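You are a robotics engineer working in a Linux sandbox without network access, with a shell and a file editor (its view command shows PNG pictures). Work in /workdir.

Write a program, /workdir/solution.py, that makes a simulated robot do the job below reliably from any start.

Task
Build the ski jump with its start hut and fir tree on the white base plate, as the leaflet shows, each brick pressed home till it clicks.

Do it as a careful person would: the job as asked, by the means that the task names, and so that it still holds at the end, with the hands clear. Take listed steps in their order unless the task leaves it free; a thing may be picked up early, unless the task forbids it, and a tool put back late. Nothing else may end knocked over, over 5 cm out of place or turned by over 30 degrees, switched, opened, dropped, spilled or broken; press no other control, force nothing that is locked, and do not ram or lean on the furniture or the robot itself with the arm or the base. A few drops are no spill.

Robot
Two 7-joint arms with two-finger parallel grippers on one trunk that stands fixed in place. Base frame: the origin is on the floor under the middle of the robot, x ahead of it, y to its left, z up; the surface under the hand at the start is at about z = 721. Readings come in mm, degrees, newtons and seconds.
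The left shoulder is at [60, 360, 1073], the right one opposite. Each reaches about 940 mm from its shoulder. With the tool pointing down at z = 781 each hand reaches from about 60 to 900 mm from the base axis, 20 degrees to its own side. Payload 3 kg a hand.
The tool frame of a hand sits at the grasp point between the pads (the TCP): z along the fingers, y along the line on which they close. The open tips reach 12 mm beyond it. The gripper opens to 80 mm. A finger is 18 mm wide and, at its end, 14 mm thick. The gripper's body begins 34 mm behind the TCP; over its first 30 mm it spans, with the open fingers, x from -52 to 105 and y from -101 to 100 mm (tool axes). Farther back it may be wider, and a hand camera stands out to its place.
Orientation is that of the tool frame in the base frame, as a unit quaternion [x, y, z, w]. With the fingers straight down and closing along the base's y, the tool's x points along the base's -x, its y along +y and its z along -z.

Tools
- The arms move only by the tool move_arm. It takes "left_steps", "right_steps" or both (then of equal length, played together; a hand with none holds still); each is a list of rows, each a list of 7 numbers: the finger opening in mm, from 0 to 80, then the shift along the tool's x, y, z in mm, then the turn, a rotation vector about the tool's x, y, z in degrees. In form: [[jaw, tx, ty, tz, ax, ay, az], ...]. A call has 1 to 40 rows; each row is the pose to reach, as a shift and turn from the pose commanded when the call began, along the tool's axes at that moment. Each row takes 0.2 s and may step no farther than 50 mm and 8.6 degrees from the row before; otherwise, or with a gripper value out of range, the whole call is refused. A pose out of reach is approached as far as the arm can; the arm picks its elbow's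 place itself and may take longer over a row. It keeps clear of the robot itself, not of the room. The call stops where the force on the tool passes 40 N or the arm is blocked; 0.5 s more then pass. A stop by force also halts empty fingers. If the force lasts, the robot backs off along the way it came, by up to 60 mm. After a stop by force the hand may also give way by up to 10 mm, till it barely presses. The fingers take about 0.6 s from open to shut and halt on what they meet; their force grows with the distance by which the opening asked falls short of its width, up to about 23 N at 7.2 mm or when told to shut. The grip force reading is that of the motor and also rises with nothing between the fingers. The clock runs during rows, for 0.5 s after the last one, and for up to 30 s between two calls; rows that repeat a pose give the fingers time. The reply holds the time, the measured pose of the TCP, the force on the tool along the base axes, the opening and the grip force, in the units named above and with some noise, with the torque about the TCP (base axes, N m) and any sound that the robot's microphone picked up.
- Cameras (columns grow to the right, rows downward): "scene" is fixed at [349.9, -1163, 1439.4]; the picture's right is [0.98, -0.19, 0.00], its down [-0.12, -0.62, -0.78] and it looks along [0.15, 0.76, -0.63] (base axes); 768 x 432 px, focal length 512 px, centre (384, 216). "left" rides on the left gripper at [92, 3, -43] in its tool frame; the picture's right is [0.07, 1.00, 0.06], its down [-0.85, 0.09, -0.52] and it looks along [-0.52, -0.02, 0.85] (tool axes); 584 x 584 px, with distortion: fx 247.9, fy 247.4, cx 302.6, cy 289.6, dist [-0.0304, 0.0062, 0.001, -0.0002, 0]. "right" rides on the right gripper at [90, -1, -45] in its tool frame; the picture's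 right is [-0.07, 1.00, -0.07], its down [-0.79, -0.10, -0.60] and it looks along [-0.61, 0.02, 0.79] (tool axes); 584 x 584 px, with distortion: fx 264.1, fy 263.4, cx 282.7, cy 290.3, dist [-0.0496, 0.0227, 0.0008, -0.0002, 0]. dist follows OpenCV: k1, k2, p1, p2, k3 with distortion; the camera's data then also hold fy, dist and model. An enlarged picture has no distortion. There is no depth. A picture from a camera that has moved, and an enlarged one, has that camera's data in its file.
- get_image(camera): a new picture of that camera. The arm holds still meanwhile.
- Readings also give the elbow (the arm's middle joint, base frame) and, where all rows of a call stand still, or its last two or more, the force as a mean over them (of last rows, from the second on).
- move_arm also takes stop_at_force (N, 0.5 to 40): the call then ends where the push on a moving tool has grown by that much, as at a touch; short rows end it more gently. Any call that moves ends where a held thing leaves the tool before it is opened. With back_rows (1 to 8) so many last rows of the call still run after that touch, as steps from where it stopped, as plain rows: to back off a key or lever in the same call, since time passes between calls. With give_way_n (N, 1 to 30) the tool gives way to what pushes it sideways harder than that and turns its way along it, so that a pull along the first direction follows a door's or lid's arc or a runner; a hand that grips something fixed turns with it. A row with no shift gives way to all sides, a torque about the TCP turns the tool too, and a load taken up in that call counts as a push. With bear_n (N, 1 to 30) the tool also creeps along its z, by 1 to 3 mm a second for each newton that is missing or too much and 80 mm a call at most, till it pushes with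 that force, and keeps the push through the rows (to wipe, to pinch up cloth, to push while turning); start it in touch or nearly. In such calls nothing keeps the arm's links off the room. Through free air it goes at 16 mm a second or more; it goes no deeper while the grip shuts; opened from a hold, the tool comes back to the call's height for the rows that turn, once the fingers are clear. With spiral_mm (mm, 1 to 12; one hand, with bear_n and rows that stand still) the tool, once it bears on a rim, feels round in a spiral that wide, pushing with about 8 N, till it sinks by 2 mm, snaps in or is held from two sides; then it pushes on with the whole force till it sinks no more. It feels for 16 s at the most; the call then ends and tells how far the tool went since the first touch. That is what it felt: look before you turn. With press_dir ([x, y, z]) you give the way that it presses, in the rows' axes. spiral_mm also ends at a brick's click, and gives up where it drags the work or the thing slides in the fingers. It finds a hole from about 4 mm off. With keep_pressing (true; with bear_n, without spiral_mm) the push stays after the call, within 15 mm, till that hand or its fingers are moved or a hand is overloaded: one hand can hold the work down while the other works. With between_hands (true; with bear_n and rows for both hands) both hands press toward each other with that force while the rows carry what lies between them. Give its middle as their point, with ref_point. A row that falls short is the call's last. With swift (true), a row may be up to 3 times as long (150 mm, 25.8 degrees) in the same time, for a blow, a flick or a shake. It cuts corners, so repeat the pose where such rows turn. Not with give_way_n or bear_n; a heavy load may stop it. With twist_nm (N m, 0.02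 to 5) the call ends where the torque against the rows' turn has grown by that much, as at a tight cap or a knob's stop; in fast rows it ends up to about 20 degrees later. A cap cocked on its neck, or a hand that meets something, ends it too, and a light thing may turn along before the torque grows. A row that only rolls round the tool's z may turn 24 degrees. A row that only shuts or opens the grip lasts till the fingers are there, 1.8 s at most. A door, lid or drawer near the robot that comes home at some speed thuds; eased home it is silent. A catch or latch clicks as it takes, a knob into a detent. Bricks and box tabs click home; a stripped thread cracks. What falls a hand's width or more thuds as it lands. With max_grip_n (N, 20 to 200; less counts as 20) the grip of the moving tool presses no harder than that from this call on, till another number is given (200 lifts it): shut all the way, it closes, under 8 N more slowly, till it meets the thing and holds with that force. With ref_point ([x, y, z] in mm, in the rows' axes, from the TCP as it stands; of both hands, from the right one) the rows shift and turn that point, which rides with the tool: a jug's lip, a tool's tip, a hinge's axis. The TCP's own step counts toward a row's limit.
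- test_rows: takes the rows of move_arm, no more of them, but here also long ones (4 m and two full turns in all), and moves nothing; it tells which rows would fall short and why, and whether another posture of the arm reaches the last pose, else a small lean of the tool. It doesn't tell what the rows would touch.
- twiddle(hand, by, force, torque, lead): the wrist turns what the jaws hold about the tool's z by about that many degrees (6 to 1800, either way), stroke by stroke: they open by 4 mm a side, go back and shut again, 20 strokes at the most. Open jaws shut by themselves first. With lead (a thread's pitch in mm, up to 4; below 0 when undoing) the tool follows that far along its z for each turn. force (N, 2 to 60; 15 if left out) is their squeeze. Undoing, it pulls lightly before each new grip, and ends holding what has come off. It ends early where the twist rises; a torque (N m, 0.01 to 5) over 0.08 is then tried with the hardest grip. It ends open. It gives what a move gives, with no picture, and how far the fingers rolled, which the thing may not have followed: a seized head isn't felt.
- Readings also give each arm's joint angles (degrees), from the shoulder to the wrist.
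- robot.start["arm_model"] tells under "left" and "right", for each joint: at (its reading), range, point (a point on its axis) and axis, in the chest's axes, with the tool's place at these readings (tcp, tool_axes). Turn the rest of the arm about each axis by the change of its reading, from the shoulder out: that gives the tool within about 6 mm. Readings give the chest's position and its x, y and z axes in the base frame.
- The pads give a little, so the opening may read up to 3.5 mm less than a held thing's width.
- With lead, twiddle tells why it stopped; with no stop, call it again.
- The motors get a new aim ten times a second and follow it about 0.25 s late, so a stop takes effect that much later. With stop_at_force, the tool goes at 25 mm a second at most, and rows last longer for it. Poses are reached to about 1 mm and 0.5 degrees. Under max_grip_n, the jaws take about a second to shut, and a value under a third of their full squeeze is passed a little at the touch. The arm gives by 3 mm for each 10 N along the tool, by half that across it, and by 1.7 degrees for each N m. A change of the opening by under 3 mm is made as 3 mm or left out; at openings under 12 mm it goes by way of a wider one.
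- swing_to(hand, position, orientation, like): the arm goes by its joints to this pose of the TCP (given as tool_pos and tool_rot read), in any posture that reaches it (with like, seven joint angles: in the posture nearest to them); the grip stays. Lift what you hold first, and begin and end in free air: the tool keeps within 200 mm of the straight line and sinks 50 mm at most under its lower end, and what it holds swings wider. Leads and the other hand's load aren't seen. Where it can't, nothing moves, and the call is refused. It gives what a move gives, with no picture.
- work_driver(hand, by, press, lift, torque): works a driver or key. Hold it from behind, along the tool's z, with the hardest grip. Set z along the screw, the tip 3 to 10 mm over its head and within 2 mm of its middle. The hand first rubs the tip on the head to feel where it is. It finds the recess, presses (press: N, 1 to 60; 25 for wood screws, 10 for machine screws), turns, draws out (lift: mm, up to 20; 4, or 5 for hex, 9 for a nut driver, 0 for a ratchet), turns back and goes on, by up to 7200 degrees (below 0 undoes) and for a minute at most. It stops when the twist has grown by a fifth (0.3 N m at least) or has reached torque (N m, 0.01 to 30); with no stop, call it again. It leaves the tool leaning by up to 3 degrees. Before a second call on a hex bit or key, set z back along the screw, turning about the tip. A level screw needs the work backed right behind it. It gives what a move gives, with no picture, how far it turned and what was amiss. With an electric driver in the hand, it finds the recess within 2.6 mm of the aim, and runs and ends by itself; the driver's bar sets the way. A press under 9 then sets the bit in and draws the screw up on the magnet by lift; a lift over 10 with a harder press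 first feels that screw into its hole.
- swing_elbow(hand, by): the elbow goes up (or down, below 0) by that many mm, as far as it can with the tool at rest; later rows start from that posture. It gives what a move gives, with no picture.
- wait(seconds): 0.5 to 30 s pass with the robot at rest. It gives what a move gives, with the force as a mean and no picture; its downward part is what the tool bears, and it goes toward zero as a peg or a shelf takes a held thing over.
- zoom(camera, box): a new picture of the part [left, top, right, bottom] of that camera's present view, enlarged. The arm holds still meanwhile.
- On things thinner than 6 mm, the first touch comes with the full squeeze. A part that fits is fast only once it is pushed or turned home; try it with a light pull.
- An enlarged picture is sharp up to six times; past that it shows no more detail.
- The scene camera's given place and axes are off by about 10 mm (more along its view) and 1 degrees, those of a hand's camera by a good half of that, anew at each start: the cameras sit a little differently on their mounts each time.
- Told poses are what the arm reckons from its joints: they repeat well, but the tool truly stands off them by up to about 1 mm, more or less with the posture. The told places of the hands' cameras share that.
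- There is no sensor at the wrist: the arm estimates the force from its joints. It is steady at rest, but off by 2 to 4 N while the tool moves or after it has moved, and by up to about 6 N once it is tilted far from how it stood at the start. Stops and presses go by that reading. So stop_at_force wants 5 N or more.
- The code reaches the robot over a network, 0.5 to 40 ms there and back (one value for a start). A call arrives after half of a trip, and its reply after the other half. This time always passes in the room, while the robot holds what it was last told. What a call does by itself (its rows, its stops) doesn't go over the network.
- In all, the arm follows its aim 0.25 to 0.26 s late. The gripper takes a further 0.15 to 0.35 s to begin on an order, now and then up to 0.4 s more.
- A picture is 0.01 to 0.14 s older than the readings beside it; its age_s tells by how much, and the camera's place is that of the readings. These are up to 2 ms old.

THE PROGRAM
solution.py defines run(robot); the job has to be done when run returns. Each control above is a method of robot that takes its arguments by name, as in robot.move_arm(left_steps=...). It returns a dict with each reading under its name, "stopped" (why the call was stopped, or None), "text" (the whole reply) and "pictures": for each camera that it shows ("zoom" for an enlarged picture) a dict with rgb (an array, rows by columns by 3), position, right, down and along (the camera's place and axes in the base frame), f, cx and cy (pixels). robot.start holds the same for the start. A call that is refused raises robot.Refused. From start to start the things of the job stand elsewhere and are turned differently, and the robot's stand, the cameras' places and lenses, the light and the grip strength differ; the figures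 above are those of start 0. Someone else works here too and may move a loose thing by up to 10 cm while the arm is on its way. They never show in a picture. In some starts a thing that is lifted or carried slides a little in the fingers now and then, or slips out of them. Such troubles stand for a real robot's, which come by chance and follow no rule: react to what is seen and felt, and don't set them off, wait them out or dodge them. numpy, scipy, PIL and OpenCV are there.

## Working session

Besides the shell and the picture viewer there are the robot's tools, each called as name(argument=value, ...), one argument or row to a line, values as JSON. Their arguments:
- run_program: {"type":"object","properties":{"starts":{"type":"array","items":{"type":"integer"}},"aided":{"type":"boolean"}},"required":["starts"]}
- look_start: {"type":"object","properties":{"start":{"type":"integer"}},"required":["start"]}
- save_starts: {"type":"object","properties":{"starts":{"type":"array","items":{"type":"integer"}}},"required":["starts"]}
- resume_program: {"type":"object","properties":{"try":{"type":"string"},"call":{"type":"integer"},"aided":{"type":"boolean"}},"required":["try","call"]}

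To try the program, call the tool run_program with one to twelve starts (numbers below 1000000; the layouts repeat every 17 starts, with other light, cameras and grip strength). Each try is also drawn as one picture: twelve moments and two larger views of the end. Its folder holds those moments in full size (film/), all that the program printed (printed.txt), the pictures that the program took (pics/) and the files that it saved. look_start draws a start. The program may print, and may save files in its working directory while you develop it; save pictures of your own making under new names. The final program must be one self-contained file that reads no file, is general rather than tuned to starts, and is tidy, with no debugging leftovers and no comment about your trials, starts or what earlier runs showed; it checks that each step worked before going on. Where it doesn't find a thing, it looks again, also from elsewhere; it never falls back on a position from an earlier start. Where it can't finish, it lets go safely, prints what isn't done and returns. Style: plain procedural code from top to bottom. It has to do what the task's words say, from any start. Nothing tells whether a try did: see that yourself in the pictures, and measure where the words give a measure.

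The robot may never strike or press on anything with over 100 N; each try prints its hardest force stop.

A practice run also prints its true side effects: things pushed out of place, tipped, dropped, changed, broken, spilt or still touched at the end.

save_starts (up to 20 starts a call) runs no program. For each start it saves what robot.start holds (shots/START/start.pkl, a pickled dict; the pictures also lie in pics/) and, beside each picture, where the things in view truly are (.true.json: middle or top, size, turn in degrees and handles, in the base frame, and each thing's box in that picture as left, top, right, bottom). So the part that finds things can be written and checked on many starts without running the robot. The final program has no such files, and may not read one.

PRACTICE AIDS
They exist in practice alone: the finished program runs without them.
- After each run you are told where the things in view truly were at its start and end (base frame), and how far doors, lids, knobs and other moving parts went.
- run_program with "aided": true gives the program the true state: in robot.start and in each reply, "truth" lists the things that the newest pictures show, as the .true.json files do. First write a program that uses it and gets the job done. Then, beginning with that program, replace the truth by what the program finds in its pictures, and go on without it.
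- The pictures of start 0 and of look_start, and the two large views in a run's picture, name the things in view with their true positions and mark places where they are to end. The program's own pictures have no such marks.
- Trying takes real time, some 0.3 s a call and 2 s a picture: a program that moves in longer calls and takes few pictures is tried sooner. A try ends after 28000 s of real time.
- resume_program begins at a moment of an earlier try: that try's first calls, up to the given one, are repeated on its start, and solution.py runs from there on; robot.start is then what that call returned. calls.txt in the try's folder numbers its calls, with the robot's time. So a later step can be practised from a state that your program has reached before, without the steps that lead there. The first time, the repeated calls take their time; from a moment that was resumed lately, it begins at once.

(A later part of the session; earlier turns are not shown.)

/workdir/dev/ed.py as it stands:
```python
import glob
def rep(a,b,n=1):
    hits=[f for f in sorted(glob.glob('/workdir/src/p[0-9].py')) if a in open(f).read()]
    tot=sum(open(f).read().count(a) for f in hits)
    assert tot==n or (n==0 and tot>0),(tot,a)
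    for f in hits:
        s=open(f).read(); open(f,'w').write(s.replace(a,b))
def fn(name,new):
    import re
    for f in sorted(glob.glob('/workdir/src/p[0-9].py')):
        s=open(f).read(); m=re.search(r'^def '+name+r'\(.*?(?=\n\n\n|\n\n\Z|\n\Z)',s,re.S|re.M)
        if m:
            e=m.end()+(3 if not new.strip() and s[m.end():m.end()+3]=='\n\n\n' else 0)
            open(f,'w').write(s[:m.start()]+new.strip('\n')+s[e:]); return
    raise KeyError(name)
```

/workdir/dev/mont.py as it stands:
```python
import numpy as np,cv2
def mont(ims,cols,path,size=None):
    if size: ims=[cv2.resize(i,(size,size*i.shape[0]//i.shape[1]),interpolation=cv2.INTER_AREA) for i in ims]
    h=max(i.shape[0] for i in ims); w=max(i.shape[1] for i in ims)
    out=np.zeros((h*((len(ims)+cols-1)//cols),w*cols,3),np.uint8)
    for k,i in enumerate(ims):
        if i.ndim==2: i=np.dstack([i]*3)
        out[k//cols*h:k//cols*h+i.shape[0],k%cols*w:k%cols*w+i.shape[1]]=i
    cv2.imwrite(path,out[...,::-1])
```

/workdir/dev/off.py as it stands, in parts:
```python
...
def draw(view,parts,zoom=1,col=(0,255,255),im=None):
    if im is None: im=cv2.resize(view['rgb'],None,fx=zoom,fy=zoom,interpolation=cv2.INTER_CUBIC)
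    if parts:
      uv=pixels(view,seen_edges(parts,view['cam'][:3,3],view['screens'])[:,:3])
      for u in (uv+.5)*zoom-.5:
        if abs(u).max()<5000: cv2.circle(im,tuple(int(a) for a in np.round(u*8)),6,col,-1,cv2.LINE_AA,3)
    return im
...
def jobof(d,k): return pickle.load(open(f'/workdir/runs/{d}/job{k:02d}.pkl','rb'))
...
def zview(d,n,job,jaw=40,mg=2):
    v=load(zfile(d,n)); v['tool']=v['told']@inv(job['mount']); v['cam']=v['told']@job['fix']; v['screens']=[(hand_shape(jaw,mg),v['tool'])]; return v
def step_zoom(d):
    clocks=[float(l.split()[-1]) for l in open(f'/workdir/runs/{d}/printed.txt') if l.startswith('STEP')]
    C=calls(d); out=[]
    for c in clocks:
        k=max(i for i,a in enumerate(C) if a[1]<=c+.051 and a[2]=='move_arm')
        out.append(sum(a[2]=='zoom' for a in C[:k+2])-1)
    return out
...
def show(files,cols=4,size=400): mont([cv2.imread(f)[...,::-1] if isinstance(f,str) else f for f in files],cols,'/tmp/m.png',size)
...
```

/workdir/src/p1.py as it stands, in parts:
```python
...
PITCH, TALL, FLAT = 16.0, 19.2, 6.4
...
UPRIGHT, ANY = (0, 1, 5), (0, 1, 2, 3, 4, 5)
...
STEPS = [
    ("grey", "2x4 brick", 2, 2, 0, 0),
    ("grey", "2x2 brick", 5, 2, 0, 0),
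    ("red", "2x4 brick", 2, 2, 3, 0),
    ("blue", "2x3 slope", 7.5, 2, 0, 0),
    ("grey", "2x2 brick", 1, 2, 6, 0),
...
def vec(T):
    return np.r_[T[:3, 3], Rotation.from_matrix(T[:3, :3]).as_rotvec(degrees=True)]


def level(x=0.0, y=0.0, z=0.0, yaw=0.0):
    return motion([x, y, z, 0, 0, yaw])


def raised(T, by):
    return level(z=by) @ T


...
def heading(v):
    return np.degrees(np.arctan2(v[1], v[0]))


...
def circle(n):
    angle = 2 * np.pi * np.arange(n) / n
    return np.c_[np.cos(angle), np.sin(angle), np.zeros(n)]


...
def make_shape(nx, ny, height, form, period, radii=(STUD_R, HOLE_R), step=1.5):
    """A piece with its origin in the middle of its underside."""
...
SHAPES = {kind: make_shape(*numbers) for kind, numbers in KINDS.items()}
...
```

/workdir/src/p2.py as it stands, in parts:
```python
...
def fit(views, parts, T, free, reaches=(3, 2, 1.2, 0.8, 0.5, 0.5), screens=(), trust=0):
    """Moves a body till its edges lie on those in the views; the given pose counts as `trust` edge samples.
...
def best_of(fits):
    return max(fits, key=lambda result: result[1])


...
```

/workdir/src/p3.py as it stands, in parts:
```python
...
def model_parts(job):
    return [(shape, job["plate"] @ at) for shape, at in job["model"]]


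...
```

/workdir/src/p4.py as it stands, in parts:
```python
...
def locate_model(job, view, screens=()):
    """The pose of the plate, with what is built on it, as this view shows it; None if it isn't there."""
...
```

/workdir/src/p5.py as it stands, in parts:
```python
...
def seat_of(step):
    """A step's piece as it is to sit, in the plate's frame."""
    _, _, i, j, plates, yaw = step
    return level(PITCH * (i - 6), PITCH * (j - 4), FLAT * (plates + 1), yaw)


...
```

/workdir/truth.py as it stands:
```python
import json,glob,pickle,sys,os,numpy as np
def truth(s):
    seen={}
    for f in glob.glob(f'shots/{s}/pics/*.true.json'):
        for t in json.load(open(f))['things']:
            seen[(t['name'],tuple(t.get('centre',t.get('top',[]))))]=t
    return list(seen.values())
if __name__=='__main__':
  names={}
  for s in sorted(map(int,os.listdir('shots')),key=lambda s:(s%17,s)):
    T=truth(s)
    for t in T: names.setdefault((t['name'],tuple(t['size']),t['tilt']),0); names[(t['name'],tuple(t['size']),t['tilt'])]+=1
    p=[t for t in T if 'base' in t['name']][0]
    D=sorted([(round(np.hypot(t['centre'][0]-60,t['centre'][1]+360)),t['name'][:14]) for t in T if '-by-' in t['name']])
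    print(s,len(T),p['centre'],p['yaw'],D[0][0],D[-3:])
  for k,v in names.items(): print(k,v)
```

run_program(
  starts=[1,3,8,9,21,12],
  aided=true,
)

```text
start 1: the program ran to its end; ended at 1348 s after 652 calls; force stops 0; side effects: jump on the floor; picture: runs/029_start1/film.png
truly, at the start (base frame, mm): white base plate middle [625.0, -280.0, 730.0], turned 139.0 degrees; grey two-by-four brick middle [364.0, -89.0, 737.0], turned 115.0 degrees; grey two-by-two brick middle [453.0, -278.0, 737.0], turned 144.0 degrees; blue two-by-three sloped brick middle [797.0, -569.0, 737.0], turned -114.0 degrees; red two-by-four brick middle [389.0, -33.0, 737.0], turned -46.0 degrees; blue two-by-three sloped brick middle [673.0, -496.0, 737.0], turned 131.0 degrees; grey two-by-two brick middle [537.0, -36.0, 737.0], turned 152.0 degrees; blue two-by-three sloped brick middle [709.0, -574.0, 737.0], turned -37.0 degrees; blue one-by-two building tile middle [475.0, -133.0, 728.0], turned -49.0 degrees; orange two-by-two sloped brick middle [847.0, -453.0, 737.0], turned 156.0 degrees; yellow three-by-four building plate middle [927.0, -470.0, 730.0], turned -45.0 degrees; red one-by-two window frame middle [657.0, -434.0, 746.0], turned -49.0 degrees; red one-by-two window frame middle [506.0, -85.0, 746.0], turned 138.0 degrees; black two-by-four building plate middle [304.0, -110.0, 730.0], turned -66.0 degrees; brown two-by-two brick middle [456.0, -22.0, 737.0], turned -26.0 degrees; red two-by-two sloped brick middle [525.0, -174.0, 737.0], turned 127.0 degrees
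truly, at the end (base frame, mm): white base plate middle [625.0, -282.0, 730.0], turned 139.0 degrees; grey two-by-four brick middle [556.0, -264.0, 743.0], turned 139.0 degrees; grey two-by-two brick middle [592.0, -295.0, 743.0], turned -41.0 degrees; blue two-by-three sloped brick middle [622.0, -322.0, 743.0], turned -41.0 degrees; red two-by-four brick middle [556.0, -264.0, 762.0], turned 139.0 degrees; blue two-by-three sloped brick middle [598.0, -301.0, 762.0], turned -41.0 degrees; grey two-by-two brick middle [544.0, -253.0, 782.0], turned -131.0 degrees; blue two-by-three sloped brick middle [887.0, -768.0, 11.0], turned 123.0 degrees; blue one-by-two building tile middle [646.0, -343.0, 735.0], turned 49.0 degrees; orange two-by-two sloped brick middle [847.0, -453.0, 737.0], turned 156.0 degrees; yellow three-by-four building plate middle [927.0, -470.0, 730.0], turned -45.0 degrees; red one-by-two window frame middle [658.0, -433.0, 746.0], turned -49.0 degrees; red one-by-two window frame middle [506.0, -85.0, 746.0], turned 138.0 degrees; black two-by-four building plate middle [304.0, -110.0, 730.0], turned -66.0 degrees; brown two-by-two brick middle [456.0, -22.0, 737.0], turned -26.0 degrees; red two-by-two sloped brick middle [522.0, -164.0, 737.0], turned 109.0 degrees

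start 3: the program ran to its end; ended at 1194 s after 718 calls; force stops 0; side effects: none; picture: runs/029_start3/film.png
truly, at the start (base frame, mm): white base plate middle [656.0, -310.0, 723.0], turned 138.0 degrees; grey two-by-four brick middle [448.0, 43.0, 730.0], turned 149.0 degrees; grey two-by-two brick middle [666.0, -492.0, 730.0], turned 178.0 degrees; blue two-by-three sloped brick middle [773.0, -396.0, 730.0], turned -134.0 degrees; red two-by-four brick middle [362.0, -36.0, 730.0], turned -44.0 degrees; blue two-by-three sloped brick middle [457.0, -112.0, 730.0], turned 143.0 degrees; grey two-by-two brick middle [898.0, -533.0, 730.0], turned 168.0 degrees; blue two-by-three sloped brick middle [714.0, -549.0, 730.0], turned -38.0 degrees; blue one-by-two building tile middle [367.0, -102.0, 721.0], turned -61.0 degrees; orange two-by-two sloped brick middle [404.0, -192.0, 730.0], turned 120.0 degrees; yellow three-by-four building plate middle [840.0, -341.0, 723.0], turned -41.0 degrees; red one-by-two window frame middle [723.0, -456.0, 739.0], turned -65.0 degrees; red one-by-two window frame middle [463.0, -24.0, 739.0], turned 113.0 degrees; black two-by-four building plate middle [302.0, -75.0, 723.0], turned -64.0 degrees; brown two-by-two brick middle [550.0, -192.0, 730.0], turned -72.0 degrees; red two-by-two sloped brick middle [570.0, -134.0, 730.0], turned 145.0 degrees
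truly, at the end (base frame, mm): white base plate middle [654.0, -303.0, 723.0], turned 138.0 degrees; grey two-by-four brick middle [585.0, -284.0, 736.0], turned 138.0 degrees; grey two-by-two brick middle [620.0, -316.0, 736.0], turned -132.0 degrees; blue two-by-three sloped brick middle [650.0, -343.0, 736.0], turned -42.0 degrees; red two-by-four brick middle [585.0, -284.0, 755.0], turned 138.0 degrees; blue two-by-three sloped brick middle [626.0, -322.0, 755.0], turned -42.0 degrees; grey two-by-two brick middle [573.0, -273.0, 775.0], turned -42.0 degrees; blue two-by-three sloped brick middle [603.0, -300.0, 775.0], turned -42.0 degrees; blue one-by-two building tile middle [674.0, -365.0, 728.0], turned -132.0 degrees; orange two-by-two sloped brick middle [691.0, -381.0, 736.0], turned 138.0 degrees; yellow three-by-four building plate middle [579.0, -278.0, 787.0], turned -132.0 degrees; red one-by-two window frame middle [557.0, -291.0, 810.0], turned -42.0 degrees; red one-by-two window frame middle [589.0, -255.0, 810.0], turned -42.0 degrees; black two-by-four building plate middle [573.0, -273.0, 832.0], turned -132.0 degrees; brown two-by-two brick middle [711.0, -312.0, 736.0], turned 138.0 degrees; red two-by-two sloped brick middle [584.0, -261.0, 845.0], turned 47.0 degrees

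start 8: the program ran to its end; ended at 1050 s after 734 calls; force stops 0; side effects: none; picture: runs/029_start8/film.png
truly, at the start (base frame, mm): white base plate middle [709.0, -298.0, 733.0], turned 113.0 degrees; grey two-by-four brick middle [908.0, -593.0, 740.0], turned 116.0 degrees; grey two-by-two brick middle [694.0, -520.0, 740.0], turned 125.0 degrees; blue two-by-three sloped brick middle [527.0, -256.0, 740.0], turned 112.0 degrees; red two-by-four brick middle [478.0, -22.0, 740.0], turned -51.0 degrees; blue two-by-three sloped brick middle [776.0, -529.0, 740.0], turned -154.0 degrees; grey two-by-two brick middle [636.0, -162.0, 740.0], turned 123.0 degrees; blue two-by-three sloped brick middle [730.0, -591.0, 740.0], turned -34.0 degrees; blue one-by-two building tile middle [481.0, -125.0, 731.0], turned -45.0 degrees; orange two-by-two sloped brick middle [527.0, -93.0, 740.0], turned 166.0 degrees; yellow three-by-four building plate middle [926.0, -405.0, 733.0], turned -159.0 degrees; red one-by-two window frame middle [815.0, -477.0, 749.0], turned -46.0 degrees; red one-by-two window frame middle [571.0, -169.0, 749.0], turned 119.0 degrees; black two-by-four building plate middle [398.0, -57.0, 733.0], turned -58.0 degrees; brown two-by-two brick middle [891.0, -501.0, 740.0], turned -45.0 degrees; red two-by-two sloped brick middle [474.0, -300.0, 740.0], turned 126.0 degrees
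truly, at the end (base frame, mm): white base plate middle [756.0, -347.0, 733.0], turned 113.0 degrees; grey two-by-four brick middle [701.0, -301.0, 746.0], turned -67.0 degrees; grey two-by-two brick middle [720.0, -345.0, 746.0], turned -157.0 degrees; blue two-by-three sloped brick middle [723.0, -352.0, 766.0], turned -67.0 degrees; red two-by-four brick middle [701.0, -301.0, 766.0], turned 113.0 degrees; blue two-by-three sloped brick middle [736.0, -382.0, 746.0], turned -67.0 degrees; grey two-by-two brick middle [695.0, -286.0, 785.0], turned -67.0 degrees; blue two-by-three sloped brick middle [711.0, -323.0, 785.0], turned -67.0 degrees; blue one-by-two building tile middle [748.0, -411.0, 738.0], turned 23.0 degrees; orange two-by-two sloped brick middle [757.0, -433.0, 746.0], turned 113.0 degrees; yellow three-by-four building plate middle [698.0, -293.0, 798.0], turned 23.0 degrees; red one-by-two window frame middle [718.0, -276.0, 820.0], turned -67.0 degrees; red one-by-two window frame middle [673.0, -295.0, 820.0], turned 113.0 degrees; black two-by-four building plate middle [696.0, -286.0, 842.0], turned -157.0 degrees; brown two-by-two brick middle [804.0, -379.0, 746.0], turned 23.0 degrees; red two-by-two sloped brick middle [711.0, -279.0, 855.0], turned 23.0 degrees

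start 9: the program ran to its end; ended at 1394 s after 867 calls; force stops 0; side effects: none; picture: runs/029_start9/film.png
truly, at the start (base frame, mm): white base plate middle [620.0, -327.0, 732.0], turned 173.0 degrees; grey two-by-four brick middle [356.0, -126.0, 738.0], turned 144.0 degrees; grey two-by-two brick middle [560.0, -122.0, 738.0], turned 131.0 degrees; blue two-by-three sloped brick middle [857.0, -664.0, 738.0], turned -46.0 degrees; red two-by-four brick middle [501.0, -5.0, 738.0], turned 121.0 degrees; blue two-by-three sloped brick middle [626.0, -555.0, 738.0], turned 145.0 degrees; grey two-by-two brick middle [814.0, -590.0, 738.0], turned 146.0 degrees; blue two-by-three sloped brick middle [716.0, -568.0, 738.0], turned 60.0 degrees; blue one-by-two building tile middle [388.0, -256.0, 730.0], turned -51.0 degrees; orange two-by-two sloped brick middle [456.0, -365.0, 738.0], turned 144.0 degrees; yellow three-by-four building plate middle [904.0, -541.0, 732.0], turned 40.0 degrees; red one-by-two window frame middle [758.0, -537.0, 748.0], turned -54.0 degrees; red one-by-two window frame middle [500.0, -135.0, 748.0], turned 127.0 degrees; black two-by-four building plate middle [273.0, -136.0, 732.0], turned -44.0 degrees; brown two-by-two brick middle [424.0, -132.0, 738.0], turned -74.0 degrees; red two-by-two sloped brick middle [493.0, -196.0, 738.0], turned 108.0 degrees
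truly, at the end (base frame, mm): white base plate middle [620.0, -326.0, 732.0], turned 173.0 degrees; grey two-by-four brick middle [553.0, -350.0, 745.0], turned -7.0 degrees; grey two-by-two brick middle [600.0, -356.0, 745.0], turned 173.0 degrees; blue two-by-three sloped brick middle [577.0, -353.0, 783.0], turned -7.0 degrees; red two-by-four brick middle [553.0, -350.0, 764.0], turned -7.0 degrees; blue two-by-three sloped brick middle [640.0, -361.0, 745.0], turned -7.0 degrees; grey two-by-two brick middle [537.0, -348.0, 783.0], turned -97.0 degrees; blue two-by-three sloped brick middle [608.0, -357.0, 764.0], turned -7.0 degrees; blue one-by-two building tile middle [672.0, -365.0, 736.0], turned 83.0 degrees; orange two-by-two sloped brick middle [696.0, -368.0, 745.0], turned 173.0 degrees; yellow three-by-four building plate middle [545.0, -349.0, 796.0], turned 83.0 degrees; red one-by-two window frame middle [540.0, -324.0, 818.0], turned -7.0 degrees; red one-by-two window frame middle [534.0, -371.0, 818.0], turned 173.0 degrees; black two-by-four building plate middle [537.0, -347.0, 841.0], turned -97.0 degrees; brown two-by-two brick middle [672.0, -300.0, 745.0], turned -7.0 degrees; red two-by-two sloped brick middle [535.0, -363.0, 854.0], turned -97.0 degrees

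start 21: the program ran to its end; ended at 1173 s after 742 calls; force stops 0; side effects: none; picture: runs/029_start21/film.png
truly, at the start (base frame, mm): white base plate middle [667.0, -317.0, 727.0], turned 133.0 degrees; grey two-by-four brick middle [774.0, -736.0, 733.0], turned 126.0 degrees; grey two-by-two brick middle [512.0, -231.0, 733.0], turned 133.0 degrees; blue two-by-three sloped brick middle [681.0, -670.0, 733.0], turned -22.0 degrees; red two-by-four brick middle [638.0, -599.0, 733.0], turned 138.0 degrees; blue two-by-three sloped brick middle [556.0, -526.0, 733.0], turned 110.0 degrees; grey two-by-two brick middle [742.0, -618.0, 733.0], turned 149.0 degrees; blue two-by-three sloped brick middle [474.0, -6.0, 733.0], turned 117.0 degrees; blue one-by-two building tile middle [456.0, -208.0, 725.0], turned -86.0 degrees; orange two-by-two sloped brick middle [366.0, -42.0, 733.0], turned 130.0 degrees; yellow three-by-four building plate middle [300.0, -151.0, 727.0], turned -45.0 degrees; red one-by-two window frame middle [662.0, -564.0, 743.0], turned -47.0 degrees; red one-by-two window frame middle [455.0, -158.0, 743.0], turned 113.0 degrees; black two-by-four building plate middle [784.0, -449.0, 727.0], turned -75.0 degrees; brown two-by-two brick middle [503.0, -114.0, 733.0], turned -30.0 degrees; red two-by-two sloped brick middle [446.0, -324.0, 733.0], turned 123.0 degrees
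truly, at the end (base frame, mm): white base plate middle [662.0, -314.0, 727.0], turned 132.0 degrees; grey two-by-four brick middle [595.0, -288.0, 740.0], turned -48.0 degrees; grey two-by-two brick middle [625.0, -126.0, 737.0], turned 22.0 degrees; blue two-by-three sloped brick middle [681.0, -670.0, 733.0], turned -22.0 degrees; red two-by-four brick middle [638.0, -599.0, 733.0], turned 138.0 degrees; blue two-by-three sloped brick middle [556.0, -526.0, 733.0], turned 110.0 degrees; grey two-by-two brick middle [742.0, -618.0, 733.0], turned 149.0 degrees; blue two-by-three sloped brick middle [474.0, -6.0, 733.0], turned 117.0 degrees; blue one-by-two building tile middle [456.0, -208.0, 725.0], turned -86.0 degrees; orange two-by-two sloped brick middle [366.0, -42.0, 733.0], turned 130.0 degrees; yellow three-by-four building plate middle [300.0, -151.0, 727.0], turned -45.0 degrees; red one-by-two window frame middle [662.0, -564.0, 743.0], turned -47.0 degrees; red one-by-two window frame middle [455.0, -158.0, 743.0], turned 113.0 degrees; black two-by-four building plate middle [784.0, -449.0, 727.0], turned -75.0 degrees; brown two-by-two brick middle [503.0, -114.0, 733.0], turned -30.0 degrees; red two-by-two sloped brick middle [446.0, -324.0, 733.0], turned 123.0 degrees

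start 12: the program ran to its end; ended at 1459 s after 729 calls; force stops 0; side effects: jump on the floor; picture: runs/029_start12/film.png
truly, at the start (base frame, mm): white base plate middle [655.0, -306.0, 720.0], turned 157.0 degrees; grey two-by-four brick middle [518.0, -33.0, 727.0], turned 138.0 degrees; grey two-by-two brick middle [529.0, -158.0, 727.0], turned 158.0 degrees; blue two-by-three sloped brick middle [419.0, -206.0, 727.0], turned -19.0 degrees; red two-by-four brick middle [721.0, -527.0, 727.0], turned 132.0 degrees; blue two-by-three sloped brick middle [804.0, -627.0, 727.0], turned -53.0 degrees; grey two-by-two brick middle [607.0, -85.0, 727.0], turned 141.0 degrees; blue two-by-three sloped brick middle [887.0, -544.0, 727.0], turned 110.0 degrees; blue one-by-two building tile middle [388.0, -88.0, 718.0], turned -24.0 degrees; orange two-by-two sloped brick middle [662.0, -461.0, 727.0], turned 115.0 degrees; yellow three-by-four building plate middle [903.0, -449.0, 720.0], turned -56.0 degrees; red one-by-two window frame middle [739.0, -426.0, 736.0], turned -96.0 degrees; red one-by-two window frame middle [454.0, -28.0, 736.0], turned 136.0 degrees; black two-by-four building plate middle [332.0, -55.0, 720.0], turned -70.0 degrees; brown two-by-two brick middle [433.0, -147.0, 727.0], turned -71.0 degrees; red two-by-two sloped brick middle [503.0, -207.0, 727.0], turned 105.0 degrees
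truly, at the end (base frame, mm): white base plate middle [653.0, -308.0, 720.0], turned 156.0 degrees; grey two-by-four brick middle [582.0, -312.0, 733.0], turned -24.0 degrees; grey two-by-two brick middle [626.0, -331.0, 733.0], turned 66.0 degrees; blue two-by-three sloped brick middle [662.0, -347.0, 733.0], turned -24.0 degrees; red two-by-four brick middle [582.0, -312.0, 752.0], turned 156.0 degrees; blue two-by-three sloped brick middle [633.0, -334.0, 753.0], turned -24.0 degrees; grey two-by-two brick middle [567.0, -305.0, 772.0], turned -24.0 degrees; blue two-by-three sloped brick middle [604.0, -321.0, 772.0], turned -24.0 degrees; blue one-by-two building tile middle [692.0, -360.0, 725.0], turned 66.0 degrees; orange two-by-two sloped brick middle [714.0, -370.0, 733.0], turned 156.0 degrees; yellow three-by-four building plate middle [575.0, -309.0, 785.0], turned -114.0 degrees; red one-by-two window frame middle [558.0, -327.0, 807.0], turned -24.0 degrees; red one-by-two window frame middle [577.0, -283.0, 807.0], turned 156.0 degrees; black two-by-four building plate middle [-44.0, -710.0, 0.0], turned 12.0 degrees; brown two-by-two brick middle [710.0, -298.0, 733.0], turned -24.0 degrees; red two-by-two sloped brick middle [503.0, -207.0, 727.0], turned 105.0 degrees
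```

```bash
cd /workdir; sed -i "s/if n>1: ev.append/if n>2: ev.append/; s/if m>1: ev.append/if m>2: ev.append/; s/\[:700\]/[:560]/" dev/ev; dev/ev 029 | sed 's/array//g'; python dev/drag.py 029 | head -6
```

```text
== 029_start1
-1  missing [] 19 67.8
0 2x4 brick 67 INJ|srch|fallen 503 -214 738 u-1 0.92 133|put 0.17|srch|fallen 400 -176 757 u-0 0.81 85|put 0.98|dabs 8
1 2x2 brick 249 gone 2x2 brick [452.81 -277.9]|srch|new 2x2 brick [485 -341 56] 0.92 116 0.06 []|dabs 4
4 2x2 brick 374 INJ|srch|gone 2x2 slope [526.07 -173.97]|new 2x2 slope [522 -164 109] 0.86 -7 0.9 []|fallen 540 -207 740 u-1 0.89 89|put -0.22|srch|fallen 391 -87 741 u0 0.76 59|put 0.99
6 tile 563 put 1.0|put 1.0
7 2x3 slope 638 INJ|srch|fallen 651 -443 738 u0 0 0|hint 635 -359 758 u-0.34 0.45 9|srch|hint 902 -336 751 u-0.38 0.48 13|srch|hint 624 -338 761 u-0.49 0.46 13|srch|srch|srch|hint 661 -340 755 u-1 0.44 10|hint 616 -266 769 u-0.49 0.45 7|srch|srch|srch|srch|srch|srch|srch|srch|srch|srch|Not built in: blue 2x3 slope, yellow 3x4 plate, orange 2x2 s
== 029_start12
-1  missing [] 19 80.4
4 2x2 brick 192 LOST 206.5 ('2x2 brick', ([587.1, -197 , 794.3])) True |STOP 206.5 slip r6|srch|new 2x2 brick [588 -175 24] 0.88 -60 0.01 []
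11 window 465 INJ|srch|fallen 641 -367 740 u-0 0.41 1|hint 568 -396 730 u0.01 0.71 43|hint 679 -383 739 u-0.02 0.44 7|fallen 568 -396 731 u-0.01 0.79 44|put 1.0|LOST 610.4 ('window', ([499.6, -148.5, 818.7])) True 0.|STOP 610.4 slip r5|srch|fallen 500 -148 727 u0 0 0|hint 471 -56 722 u0.01 0.76 58|fallen 471 -56 723 u0 0.82 55|put 1.0
13 2x4 plate 758 INJ|srch|fallen 586 -241 735 u-0.47 0.48 13|hint 599 -348 735 u-0.3 0.64 26|hint 670 -369 753 u0.25 0.48 18|fallen 599 -348 727 u0 0 0|srch|srch|hint 586 -353 739 u0.41 0.52 22|hint 597 -357 740 u-0.42 0.5 17|fallen 586 -353 727 u0 0 0|fallen 597 -357 727 u0 0 0|srch|hint 664 -313 744 u0.45 0.52 27|hint 649 -307 743 u0.45 0.51 26|fallen 664 -313 727 u0 0 0|fallen 623 -304 737 u0.09 0.55 25|srch|hint 686 -389 743 u0.26 0.48 23|hint 674 -384 737 u-0.46 0.47 18|srch|srch|srch|srch|srch|srch|hint 904 -315 734 u-0.44 0.67 71|hint 923 -330 747 u-0.24 0.53 31|f
== 029_start21
-1  missing [] 19 62.2
1 2x2 brick 114 refound [-0.27 0.15 0 0 0 0.07] 0.57|refound [0.06 0.05 0 0 0 0.02] 0.56|refound [0.35 -0.61 0 0 0 -0.13] 0.57|refound [-0.42 -0.16 0 0 0 0] 0.58|LOST 161.8 ('2x2 brick', ([661.6, -294.9, 940])) True 0|STOP 161.8 slip r2|refound [0.18 0.89 0 0 0 0.13] 0.55|srch|fallen 655 -329 742 u0.98 0.74 65|put 1.0|LOST 217.8 ('2x2 brick', ([392.4, -188.7, 786.7])) True|STOP 217.8 slip r3|refound [-0.38 -0.38 0 0 0 -0.09] 0.57|srch|new 2x2 brick [392 -189 59] 0.67 14 0.09 []|refound [-0.13 0.09 0 0 0 0.11] 0.57|refound [0.5 -0.63 0 0 0 -0.33] 0.57|refound [
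== 029_start3
-1  missing [] 19 66.9
0 2x4 brick 66 INJ|srch|new window [553 -255 62] 0.67 32 0.17 []|fallen 577 -266 738 u1 0.86 145
1 2x2 brick 143 INJ|srch|fallen 625 -342 738 u1 0.87 85
8 3x4 plate 412 INJ|srch|fallen 691 -302 732 u1 0.88 209
9 2x2 slope 493 INJ|srch|gone window [723.2 -455.96]|new window [724 -463 111] 0.76 2 0.96 []|fallen 660 -362 730 u0 0 0|hint 626 -362 742 u-0.27 0.48 10|hint 610 -349 742 u-0.26 0.46 8|srch|hint 563 -305 779 u-0.52 0.5 11|hint 559 -301 776 u-0.46 0.49 7|fallen 557 -301 761 u-0.19 0.53 8|srch|hint 855 -397 734 u0 0.8 52|hint 855 -397 734 u0 0.8 52|fallen 855 -397 733 u0.01 0.73 36|put 0.99
10 window 759 INJ|srch|new 2x2 brick [583 -193 15] 0.58 10 0.81 []|fallen 589 -191 726 u0 0.69 44|put 0.99
15 2x2 slope 963 INJ|srch|fallen 560 -286 847 u1 0.84 69
16 4x4 plate 1032 put 1.0|INJ|srch|fallen 698 -304 750 u1 0.61 117
18 round brick 1167 The ski jump, the start hut and the fir tree are built.
== 029_start8
-1  missing [] 19 62.5
0 2x4 brick 62 put 1.0|put 1.0|refound [62.11 21.73 0 0 0 -0.34] 0.78
1 2x2 brick 134 INJ|srch|fallen 724 -376 748 u1 0.82 82
3 2x3 slope 228 INJ|srch|fallen 735 -381 748 u1 0.85 71
5 2x3 slope 322 INJ|srch|fallen 724 -351 767 u1 0.82 66
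9 2x2 slope 502 INJ|srch|fallen 757 -432 747 u1 0.83 70|dabs 3
16 4x4 plate 749 INJ|srch|fallen 808 -391 760 u0.72 0.77 188|put 1.0
18 round brick 884 put 1.0|INJ|srch|fallen 806 -380 768 u0 0 0|hint 869 -435 742 u0.02 0.64 29|hint 869 -435 742 u0.02 0.64 29|fallen 869 -435 743 u0 0.64 28|put 0.99|put 1.0|put 0.96|srch|new round brick [613 -130 28] 0.79 121 0.81 []|The ski jump, the start hut and the fir tree are built.
== 029_start9
-1  missing [] 19 77.8
1 2x2 brick 107 INJ|srch|fallen 576 -223 739 u0 0 0|hint 488 -242 741 u-1 0.95 101|hint 683 -321 754 u-0.37 0.44 8|fallen 489 -242 741 u-1 0.95 93|put -0.32|srch|fallen 430 -60 743 u-0.01 0.77 60|put 0.99|gone 2x2 brick [435.27 -63.04]|new 2x2 brick [440 -66 60] 0.94 0 0.07 []
2 2x4 brick 300 INJ|srch|gone 2x2 slope [493.21 -196.54]|new 2x2 slope [468 -209 98] 0.88 8 1.0 []|new window [602 -159 147] 0.55 4 0.99 []|fallen 523 -160 739 u0 0 0|hint 610 -150 740 u-1 0.93 155|fallen 610 -150 740 u-1 0.93 134|put 0.03|srch|fallen 543 -66 759 u0 0.73 86|put 0.99
4 2x2 brick 541 INJ|srch|new 2x2 brick [655 -434 71] 0.67 3 0.17 []|gone 2x2 brick [655.07 -434.11]|srch|fallen 653 -433 740 u-1 0.95 93|put -0.1|srch|fallen 618 -542 742 u-0.01 0.8 60|put 0.96|STOP 667.7 touch r14|gone 2x2 brick [619.36 -544.97]|new 2x2 brick [625 -547 60] 0.88 18 0.11 []
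5 2x3 slope 699 INJ|srch|fallen 621 -379 739 u0 0 0|hint 727 -499 734 u-0.91 0.92 133|fallen 727 -498 734 u-0.91 0.93 120|put 0.51|put 0.46|srch|new 2x3 slope [620 -570 -43] 0.92 -132 0.49 []
15 2x2 slope 1164 INJ|srch|new 2x2 slope [499 -273 156] 0.88 7 0.99 []|dabs 3
18 round brick 1296 INJ|srch|fallen 676 -363 754 u0.92 0.85 69|put 1.0|The ski jump, the start hut and the fir tree are built.
029_start1 2 [-0.86  0.25 -0.14  0.28  5.5 ] [0.34 0.08 1.06 0.05]
029_start12 10 [-1.12 -0.12 -0.15 -0.21  4.6 ] [0.61 0.39 0.58 0.45]
029_start21 1 [-2.4   0.34 -0.97  1.04  7.  ] [0. 0. 0. 0.]
029_start3 15 [-1.02 -0.11 -0.06  0.48  4.67] [0.56 0.49 0.45 0.29]
029_start8 13 [-1.14  0.1   0.16 -0.13  5.62] [0.74 0.42 0.41 0.26]
029_start9 12 [-1.02 -0.11  0.02  0.11  4.58] [0.72 0.36 0.76 0.53]
```

```bash
cd /workdir && dev/lg 029_start21 | grep -vE '^ (at|new|press)|^search' | head -42 | cut -c1-170; cat > /tmp/a.py <<'E'
exec(open('/workdir/dev/off.py').read())
d='029_start21'; job=jobof(d,1); z=step_zoom(d)[1]
ims=[]
for n in (z,z+2,z+4):
    v=zview(d,n,job,34); T=locate_model(job,v); ims.append(draw(v,model_parts(job),2))
show(ims,3,560)
E
python /tmp/a.py
```

```text
leaflet [840.16 -256.48 716.98 0 0 -57.19] 0.8421495338498604
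cal [676.25 -317.22 712.75 -0.85 0.2 134.09]
cal [665.83 -309.41 710.18 0.7 0.83 134.12]
cal None
cal [663.8 -320.16 712.67 0.31 -0.09 133.94]
cal [667.04 -317.3 721.61 -0.92 -0.64 133.31]
cal [667.01 -316.93 721.49 -0.03 -0.19 133.38]
cal [666.73 -316.61 721.79 -0.21 0.08 133.27]
cal [667.07 -316.86 719.91 0.38 0.28 133.28]
cal [666.63 -316.69 721.48 0.31 0.08 133.33]
calibrated [-5.55 2.53 -10.68 0.4 -0.51 0.43 666.84 -316.93 721.73 -46.61] [0.9 1.57 0.48 2.12 0.56 0.35 1.27 0.47] [0.14 0.15 0.1 0.05 0.05 0.06]
leaflet [837.08 -270.34 721.73 0 0 -58.02] 0.8905691068455702
missing [] 19 62.2
STEP ('grey', '2x4 brick', 2, 2, 0, 0) 62.2
 take 2x4 brick [773.37 -735.36 721.73 0 0 125.88] twist 109 cost -0.03 jaw 45 up [0.26 0 -0.97]
 seen [-1.34 -0.64 -0.04 0 0 0.12] 0.81 125 51
 down [-0.23 0.01 -0.1 -0 -0.04 0.11] [-0.8 -0.8 -1.1]
 shut 31.0 31.0 [-0.8 -0.6 -1.1]
 put down [633 -473.94 721.73 0 0 120 ] up 1.0 [0.26 0 -0.97]
 in hand [0.34 -0.26 -0.55 -0.13 0.08 0.04] 0.81 1
 unload [-1.7 -1.9 -0.2]
 take 2x4 brick [633 -473.94 721.73 0 0 120 ] twist 86 cost 1.55 jaw 46 up [0 0 -1]
 seen [0.26 0.09 0.08 0 0 0.18] 0.75 121 54
 down [-0.55 0.25 -0.09 -0.1 0.06 0.08] [-1.6 0.5 -0.2]
 shut 30.7 30.9 [-1.4 -0.5 -0.1]
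 model [0.12 -0.41 -0.98 -0.22 -0.01 -0.25] 0.64 0.56 499
 in hand [0.8 -0.2 -4.83 -0.02 -0.34 0 ] 0.84 2
 slack 8.4 side 180 twist -99 [26.6, 32.0, -17.3, 126.1, 21.9, 24.7, 38.3]
 steer [-0.41 0.2 5.72 -0.14 0.14 -0.16] [-0.6 -0.5 -0.2]
 dab [0.29 0.2 3.32 -0.14 0.14 -0.16] [-2.8 -1 5.7] aim [0.21 -0.1 ]
 heard click
 unload [-0.6 -0.7 0.8]
 model [-1.32 -0.36 0.86 -0.09 0.01 -0.17] 0.57 0.48 873
 seated [1.34 0.25 -1.45 0.11 -0.6 0.39] 0.64
STEP ('grey', '2x2 brick', 5, 2, 0, 0) 114.1
 take 2x2 brick [511.55 -231.06 721.73 0 0 43.05] twist 72 cost 1.43 jaw 46 up [0 0 -1]
 seen [0.77 -1.25 0.15 0 0 0.12] 0.77 79 40
 down [0.28 0.21 -0.02 -0.26 -0.01 -0.05] [-2.5 -0.3 0.5]
 shut 30.7 30.7 [-2.5 -0.3 0.3]
 model [-0.24 -0.23 -0.27 -0.06 0.21 0.1 ] 0.67 0.68 1007
 refound [-0.27 0.15 0 0 0 0.07] 0.57
 model [0.34 -0.03 -0.35 -0.06 0.22 0.03] 0.66 0.67 1006
   model [ 0.46 -0.27 -0.27  0.08 -0.15 -0.1 ] 0.56 0.49 1167
   model [-0.71  0.03  0.   -0.07  0.22  0.21] 0.55 0.54 1321
   model [ 0.36  0.41 -0.05 -0.05  0.18 -0.06] 0.56 0.54 1326
```

View /tmp/m.png

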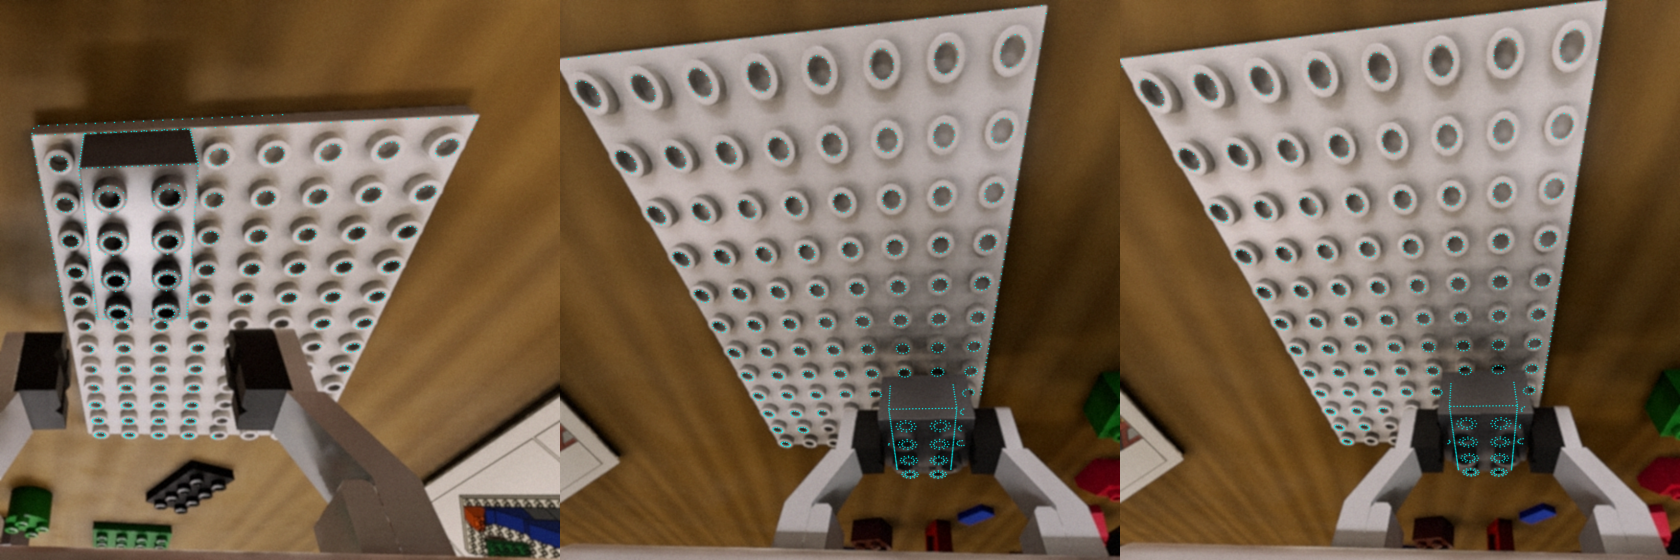

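```bash
cd /workdir && cat > dev/h4.py <<'E'
exec(open('/workdir/dev/off.py').read())
from multiprocessing import Pool
cv2.setNumThreads(1)
RIM=make_shape(12,8,FLAT,'box',180,[],1.5)
def one(d):
    Zs=step_zoom(d); out=[]
    for k in (0,1,2,3,6,8,10,13,14,16,18):
        if k>=len(Zs): break
        job=jobof(d,k); step=STEPS[k]; shape=SHAPES[step[1]]; seat=seat_of(step)
        for n,rise in [(Zs[k]+2,28)]+([(Zs[k+1],0)] if k+1<len(Zs) else []):
            v=zview(d,n,job,34 if rise else 43)
            if norm((v['tool']-job['plate']@seat)[:2,3])>15: continue
            scr=[(shape,raised(job['plate']@seat,rise))]
            g=fit([v],job['model'],job['plate'],(0,1,2,5),(3,2,1.2,.8),scr)[0]; T,s,n0=fit([v],job['model'],g,ANY,(.8,.5,.4),scr)
            if s<.42: continue
            row=[k,rise]
            for parts,reach in ((job['model'],.4),([(RIM,np.eye(4))]+job['model'][1:],.6)):
                R=np.array([fit([v],parts,T@level(*sh),UPRIGHT,[reach],scr)[1:] for sh in [0*X,*PITCH*circle(4)]])
                w=R[:,1]*(R[:,0]-.3); row+=[R[0,0]-R[1:,0].max(),w[0]-w[1:].max(),R[0,0]]
            out.append(row)
    out=np.array(out); return f"{d} {len(out)} min {out[:,2:].min(0)} med {np.median(out[:,2:],0)}"
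if __name__=='__main__':
    with Pool(2) as P:
        for s in P.imap(one,sys.argv[1:]): print(s)
E
python dev/h4.py 029_start21 025_start21 025_start20 025_start17 022_start10 025_start16 025_start15 022_start13 022_start7
```

```text
029_start21 2 min [-0.01 16.35  0.57  0.04 63.13  0.88] med [ 0.04 45.47  0.62  0.2  80.06  0.91]
025_start21 6 min [ 0.07 62.31  0.5   0.15 60.91  0.65] med [ 0.1  95.91  0.61  0.21 90.14  0.79]
025_start20 18 min [ 0.08 60.31  0.57  0.15 41.6   0.62] med [  0.2  231.29   0.67   0.28 193.29   0.73]
025_start17 19 min [ 0.04 48.24  0.64  0.09 42.51  0.67] med [  0.19 153.65   0.71   0.31 154.1    0.75]
022_start10 15 min [ 0.07 56.75  0.59  0.14 40.87  0.63] med [  0.17 114.81   0.67   0.28 115.22   0.73]
025_start16 20 min [ 0.08 48.69  0.8   0.14 43.41  0.76] med [  0.23 173.13   0.88   0.35 160.83   0.87]
025_start15 21 min [ 0.05 67.65  0.48  0.09 48.43  0.52] med [  0.24 198.93   0.8    0.33 187.95   0.82]
022_start13 20 min [ 0.08 71.29  0.78  0.13 52.91  0.8 ] med [  0.24 205.25   0.85   0.34 182.15   0.87]
022_start7 19 min [ 0.07 80.22  0.78  0.15 52.58  0.75] med [  0.22 206.62   0.87   0.35 166.93   0.85]
```

```bash
cd /workdir && cat > /tmp/e.py <<'E'
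exec(open('/workdir/dev/ed.py').read())
fn('locate_model','''def locate_model(job, view, screens=()):
    """The pose of the plate, with what is built on it, as this view shows it; None if it isn't there."""
    guesses = [fit([view], job["model"], job["plate"], (0, 1, 2, 5), reaches, screens)[0]
               for reaches in ((2, 1.2, 0.8), (6, 4, 3, 2, 1.2, 0.8))]
    T, score, n = best_of(fit([view], job["model"], guess, ANY, (0.8, 0.5, 0.4), screens) for guess in guesses)
    one_stud_off = [fit([view], job["model"], T @ level(*shift), UPRIGHT, [0.4], screens) for shift in PITCH * circle(4)]
    lead = n * (score - 0.25) - max(count * (share - 0.25) for _, share, count in one_stud_off)
    print("   model", vec(inv(job["plate"]) @ T), round(score, 2), round(lead), n)  #D
    if score < 0.42 or lead < -5:
        return None
    job["plate"] = level(*T[:3, 3], heading(T[:, 0]))
    return T
''')
E
python /tmp/e.py; dev/lg 029_start21 | grep -E '^ (take|put|fallen|hint|LOST|seen|no put|in hand|gone|new)' | sed -n '30,75p' | cut -c1-130
```

```text
 fallen [655 -329 742] [0.06 -0.16 0.98] 0.74 65
 take 2x2 brick [654.19 -327.67 733.01 10.3 0.07 41.23] twist 83 cost -0.35 jaw 45 up [-0 -0.06 -1 ]
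 seen [0.09 0.11 -0.1 0.06 0.1 -0.15] 0.65 46 14
 put down [391.95 -187.03 721.73 0 0 60 ] up 1.0 [0.16 0 -0.99]
 in hand [0.21 -0.36 -0.17 0.02 0.08 -0.25] 0.84 1
 take 2x2 brick [391.95 -187.03 721.73 0 0 60 ] twist 77 cost 1.44 jaw 46 up [0 0 -1]
 seen [-0.52 -1.55 0.18 0 0 -0.08] 0.75 75 37
 LOST 217.8 ('2x2 brick', array([392.4, -188.7, 786.7])) True 0.0
 new 2x2 brick [392 -189 59] 0.67 14 0.09 []
 take 2x2 brick [391.85 -188.66 721.73 0 0 59.45] twist 77 cost 1.44 jaw 46 up [0 0 -1]
 seen [0.8 -1.02 0.18 0 0 -0.29] 0.75 74 36
 put down [570.3 -171.38 721.73 -0 -0 -120 ] up 1.0 [0 0 -1]
 in hand [-1.75 0.1 -7.27 -0.13 -0.13 0 ] 0.84 2
 put down [571.26 -169.92 721.73 -0 -0 -120 ] up 1.0 [0 0 -1]
 in hand [0.02 -0.02 0.02 -0.07 -0.02 0.03] 0.84 1
 take 2x2 brick [571.26 -169.92 721.73 -0 -0 -120 ] twist 85 cost 1.46 jaw 46 up [0 0 -1]
 seen [-0.23 0.24 0.06 0 0 -0.23] 0.76 76 45
 put down [569.99 -171.52 721.73 -0 -0 -120 ] up 1.0 [0 0 -1]
 in hand [-1.19 0.13 -0.85 -0.04 0.1 -0.1 ] 0.82 1
 take 2x2 brick [569.99 -171.52 721.73 -0 -0 -120 ] twist 85 cost 1.46 jaw 46 up [0 0 -1]
 seen [-1.06 1.07 0.13 0 0 0.12] 0.77 78 41
 put down [570.14 -170.96 721.73 -0 -0 -120 ] up 1.0 [0 0 -1]
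 in hand [-1.58 0.03 -7.84 -0.23 -0.72 0.21] 0.83 2
 put down [571.21 -169.18 721.73 -0 -0 -119.79] up 1.0 [-0.02 0 -1 ]
 in hand [0 0.06 0 0.07 -0.02 -0.17] 0.85 1
 take 2x2 brick [571.21 -169.18 721.73 -0 -0 -119.79] twist 85 cost 1.46 jaw 46 up [0 0 -1]
 seen [-0.34 0.89 0.1 0 0 -0.46] 0.77 80 37
 put down [570.43 -171.03 721.73 -0 -0 -120 ] up 1.0 [0 0 -1]
 in hand [-0.97 0.19 -2.72 0.01 -0.03 -0.2 ] 0.86 1
 take 2x2 brick [570.43 -171.03 721.73 -0 -0 -120 ] twist 85 cost 1.46 jaw 46 up [0 0 -1]
 seen [-1.62 0.93 0.17 0 0 -0.25] 0.76 76 38
 put down [569.8 -171.65 721.73 -0 -0 -120 ] up 1.0 [0 0 -1]
 in hand [-1.23 0.11 -1.25 -0.08 0.21 -0.09] 0.82 1
 take 2x2 brick [569.8 -171.65 721.73 -0 -0 -120 ] twist 85 cost 1.46 jaw 46 up [0 0 -1]
 seen [-1.35 0.86 0.18 0 0 -0.24] 0.76 75 36
 put down [570.38 -171.27 721.73 -0 -0 -120 ] up 1.0 [0 0 -1]
 in hand [-1.42 0.11 -4.49 -0.09 -0.03 -0.01] 0.84 2
 take 2x2 brick [570.38 -171.27 721.73 -0 -0 -120 ] twist 85 cost 1.46 jaw 46 up [0 0 -1]
 seen [-2.36 0.62 0.13 0 0 0.06] 0.76 77 40
 LOST 758.4 ('2x2 brick', array([657.4, -298.1, 915.5])) True 0.0
 fallen [651 -326 741] [0.01 -0 1 ] 0.74 62
 take 2x2 brick [651.36 -325.49 731.8 0.66 0.02 143.89] twist 96 cost 1.49 jaw 46 up [-0.01 0 -1 ]
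 seen [0.18 -0.01 -0.19 -0.06 0.15 0.06] 0.63 44 16
 put down [390.31 -185.88 721.73 -0 -0 -120 ] up 1.0 [0 0 -1]
 in hand [0.3 0.24 -1.36 0.06 -0.1 0.07] 0.85 1
 take 2x2 brick [390.31 -185.88 721.73 -0 -0 -120 ] twist 77 cost 1.44 jaw 46 up [0 0 -1]
```

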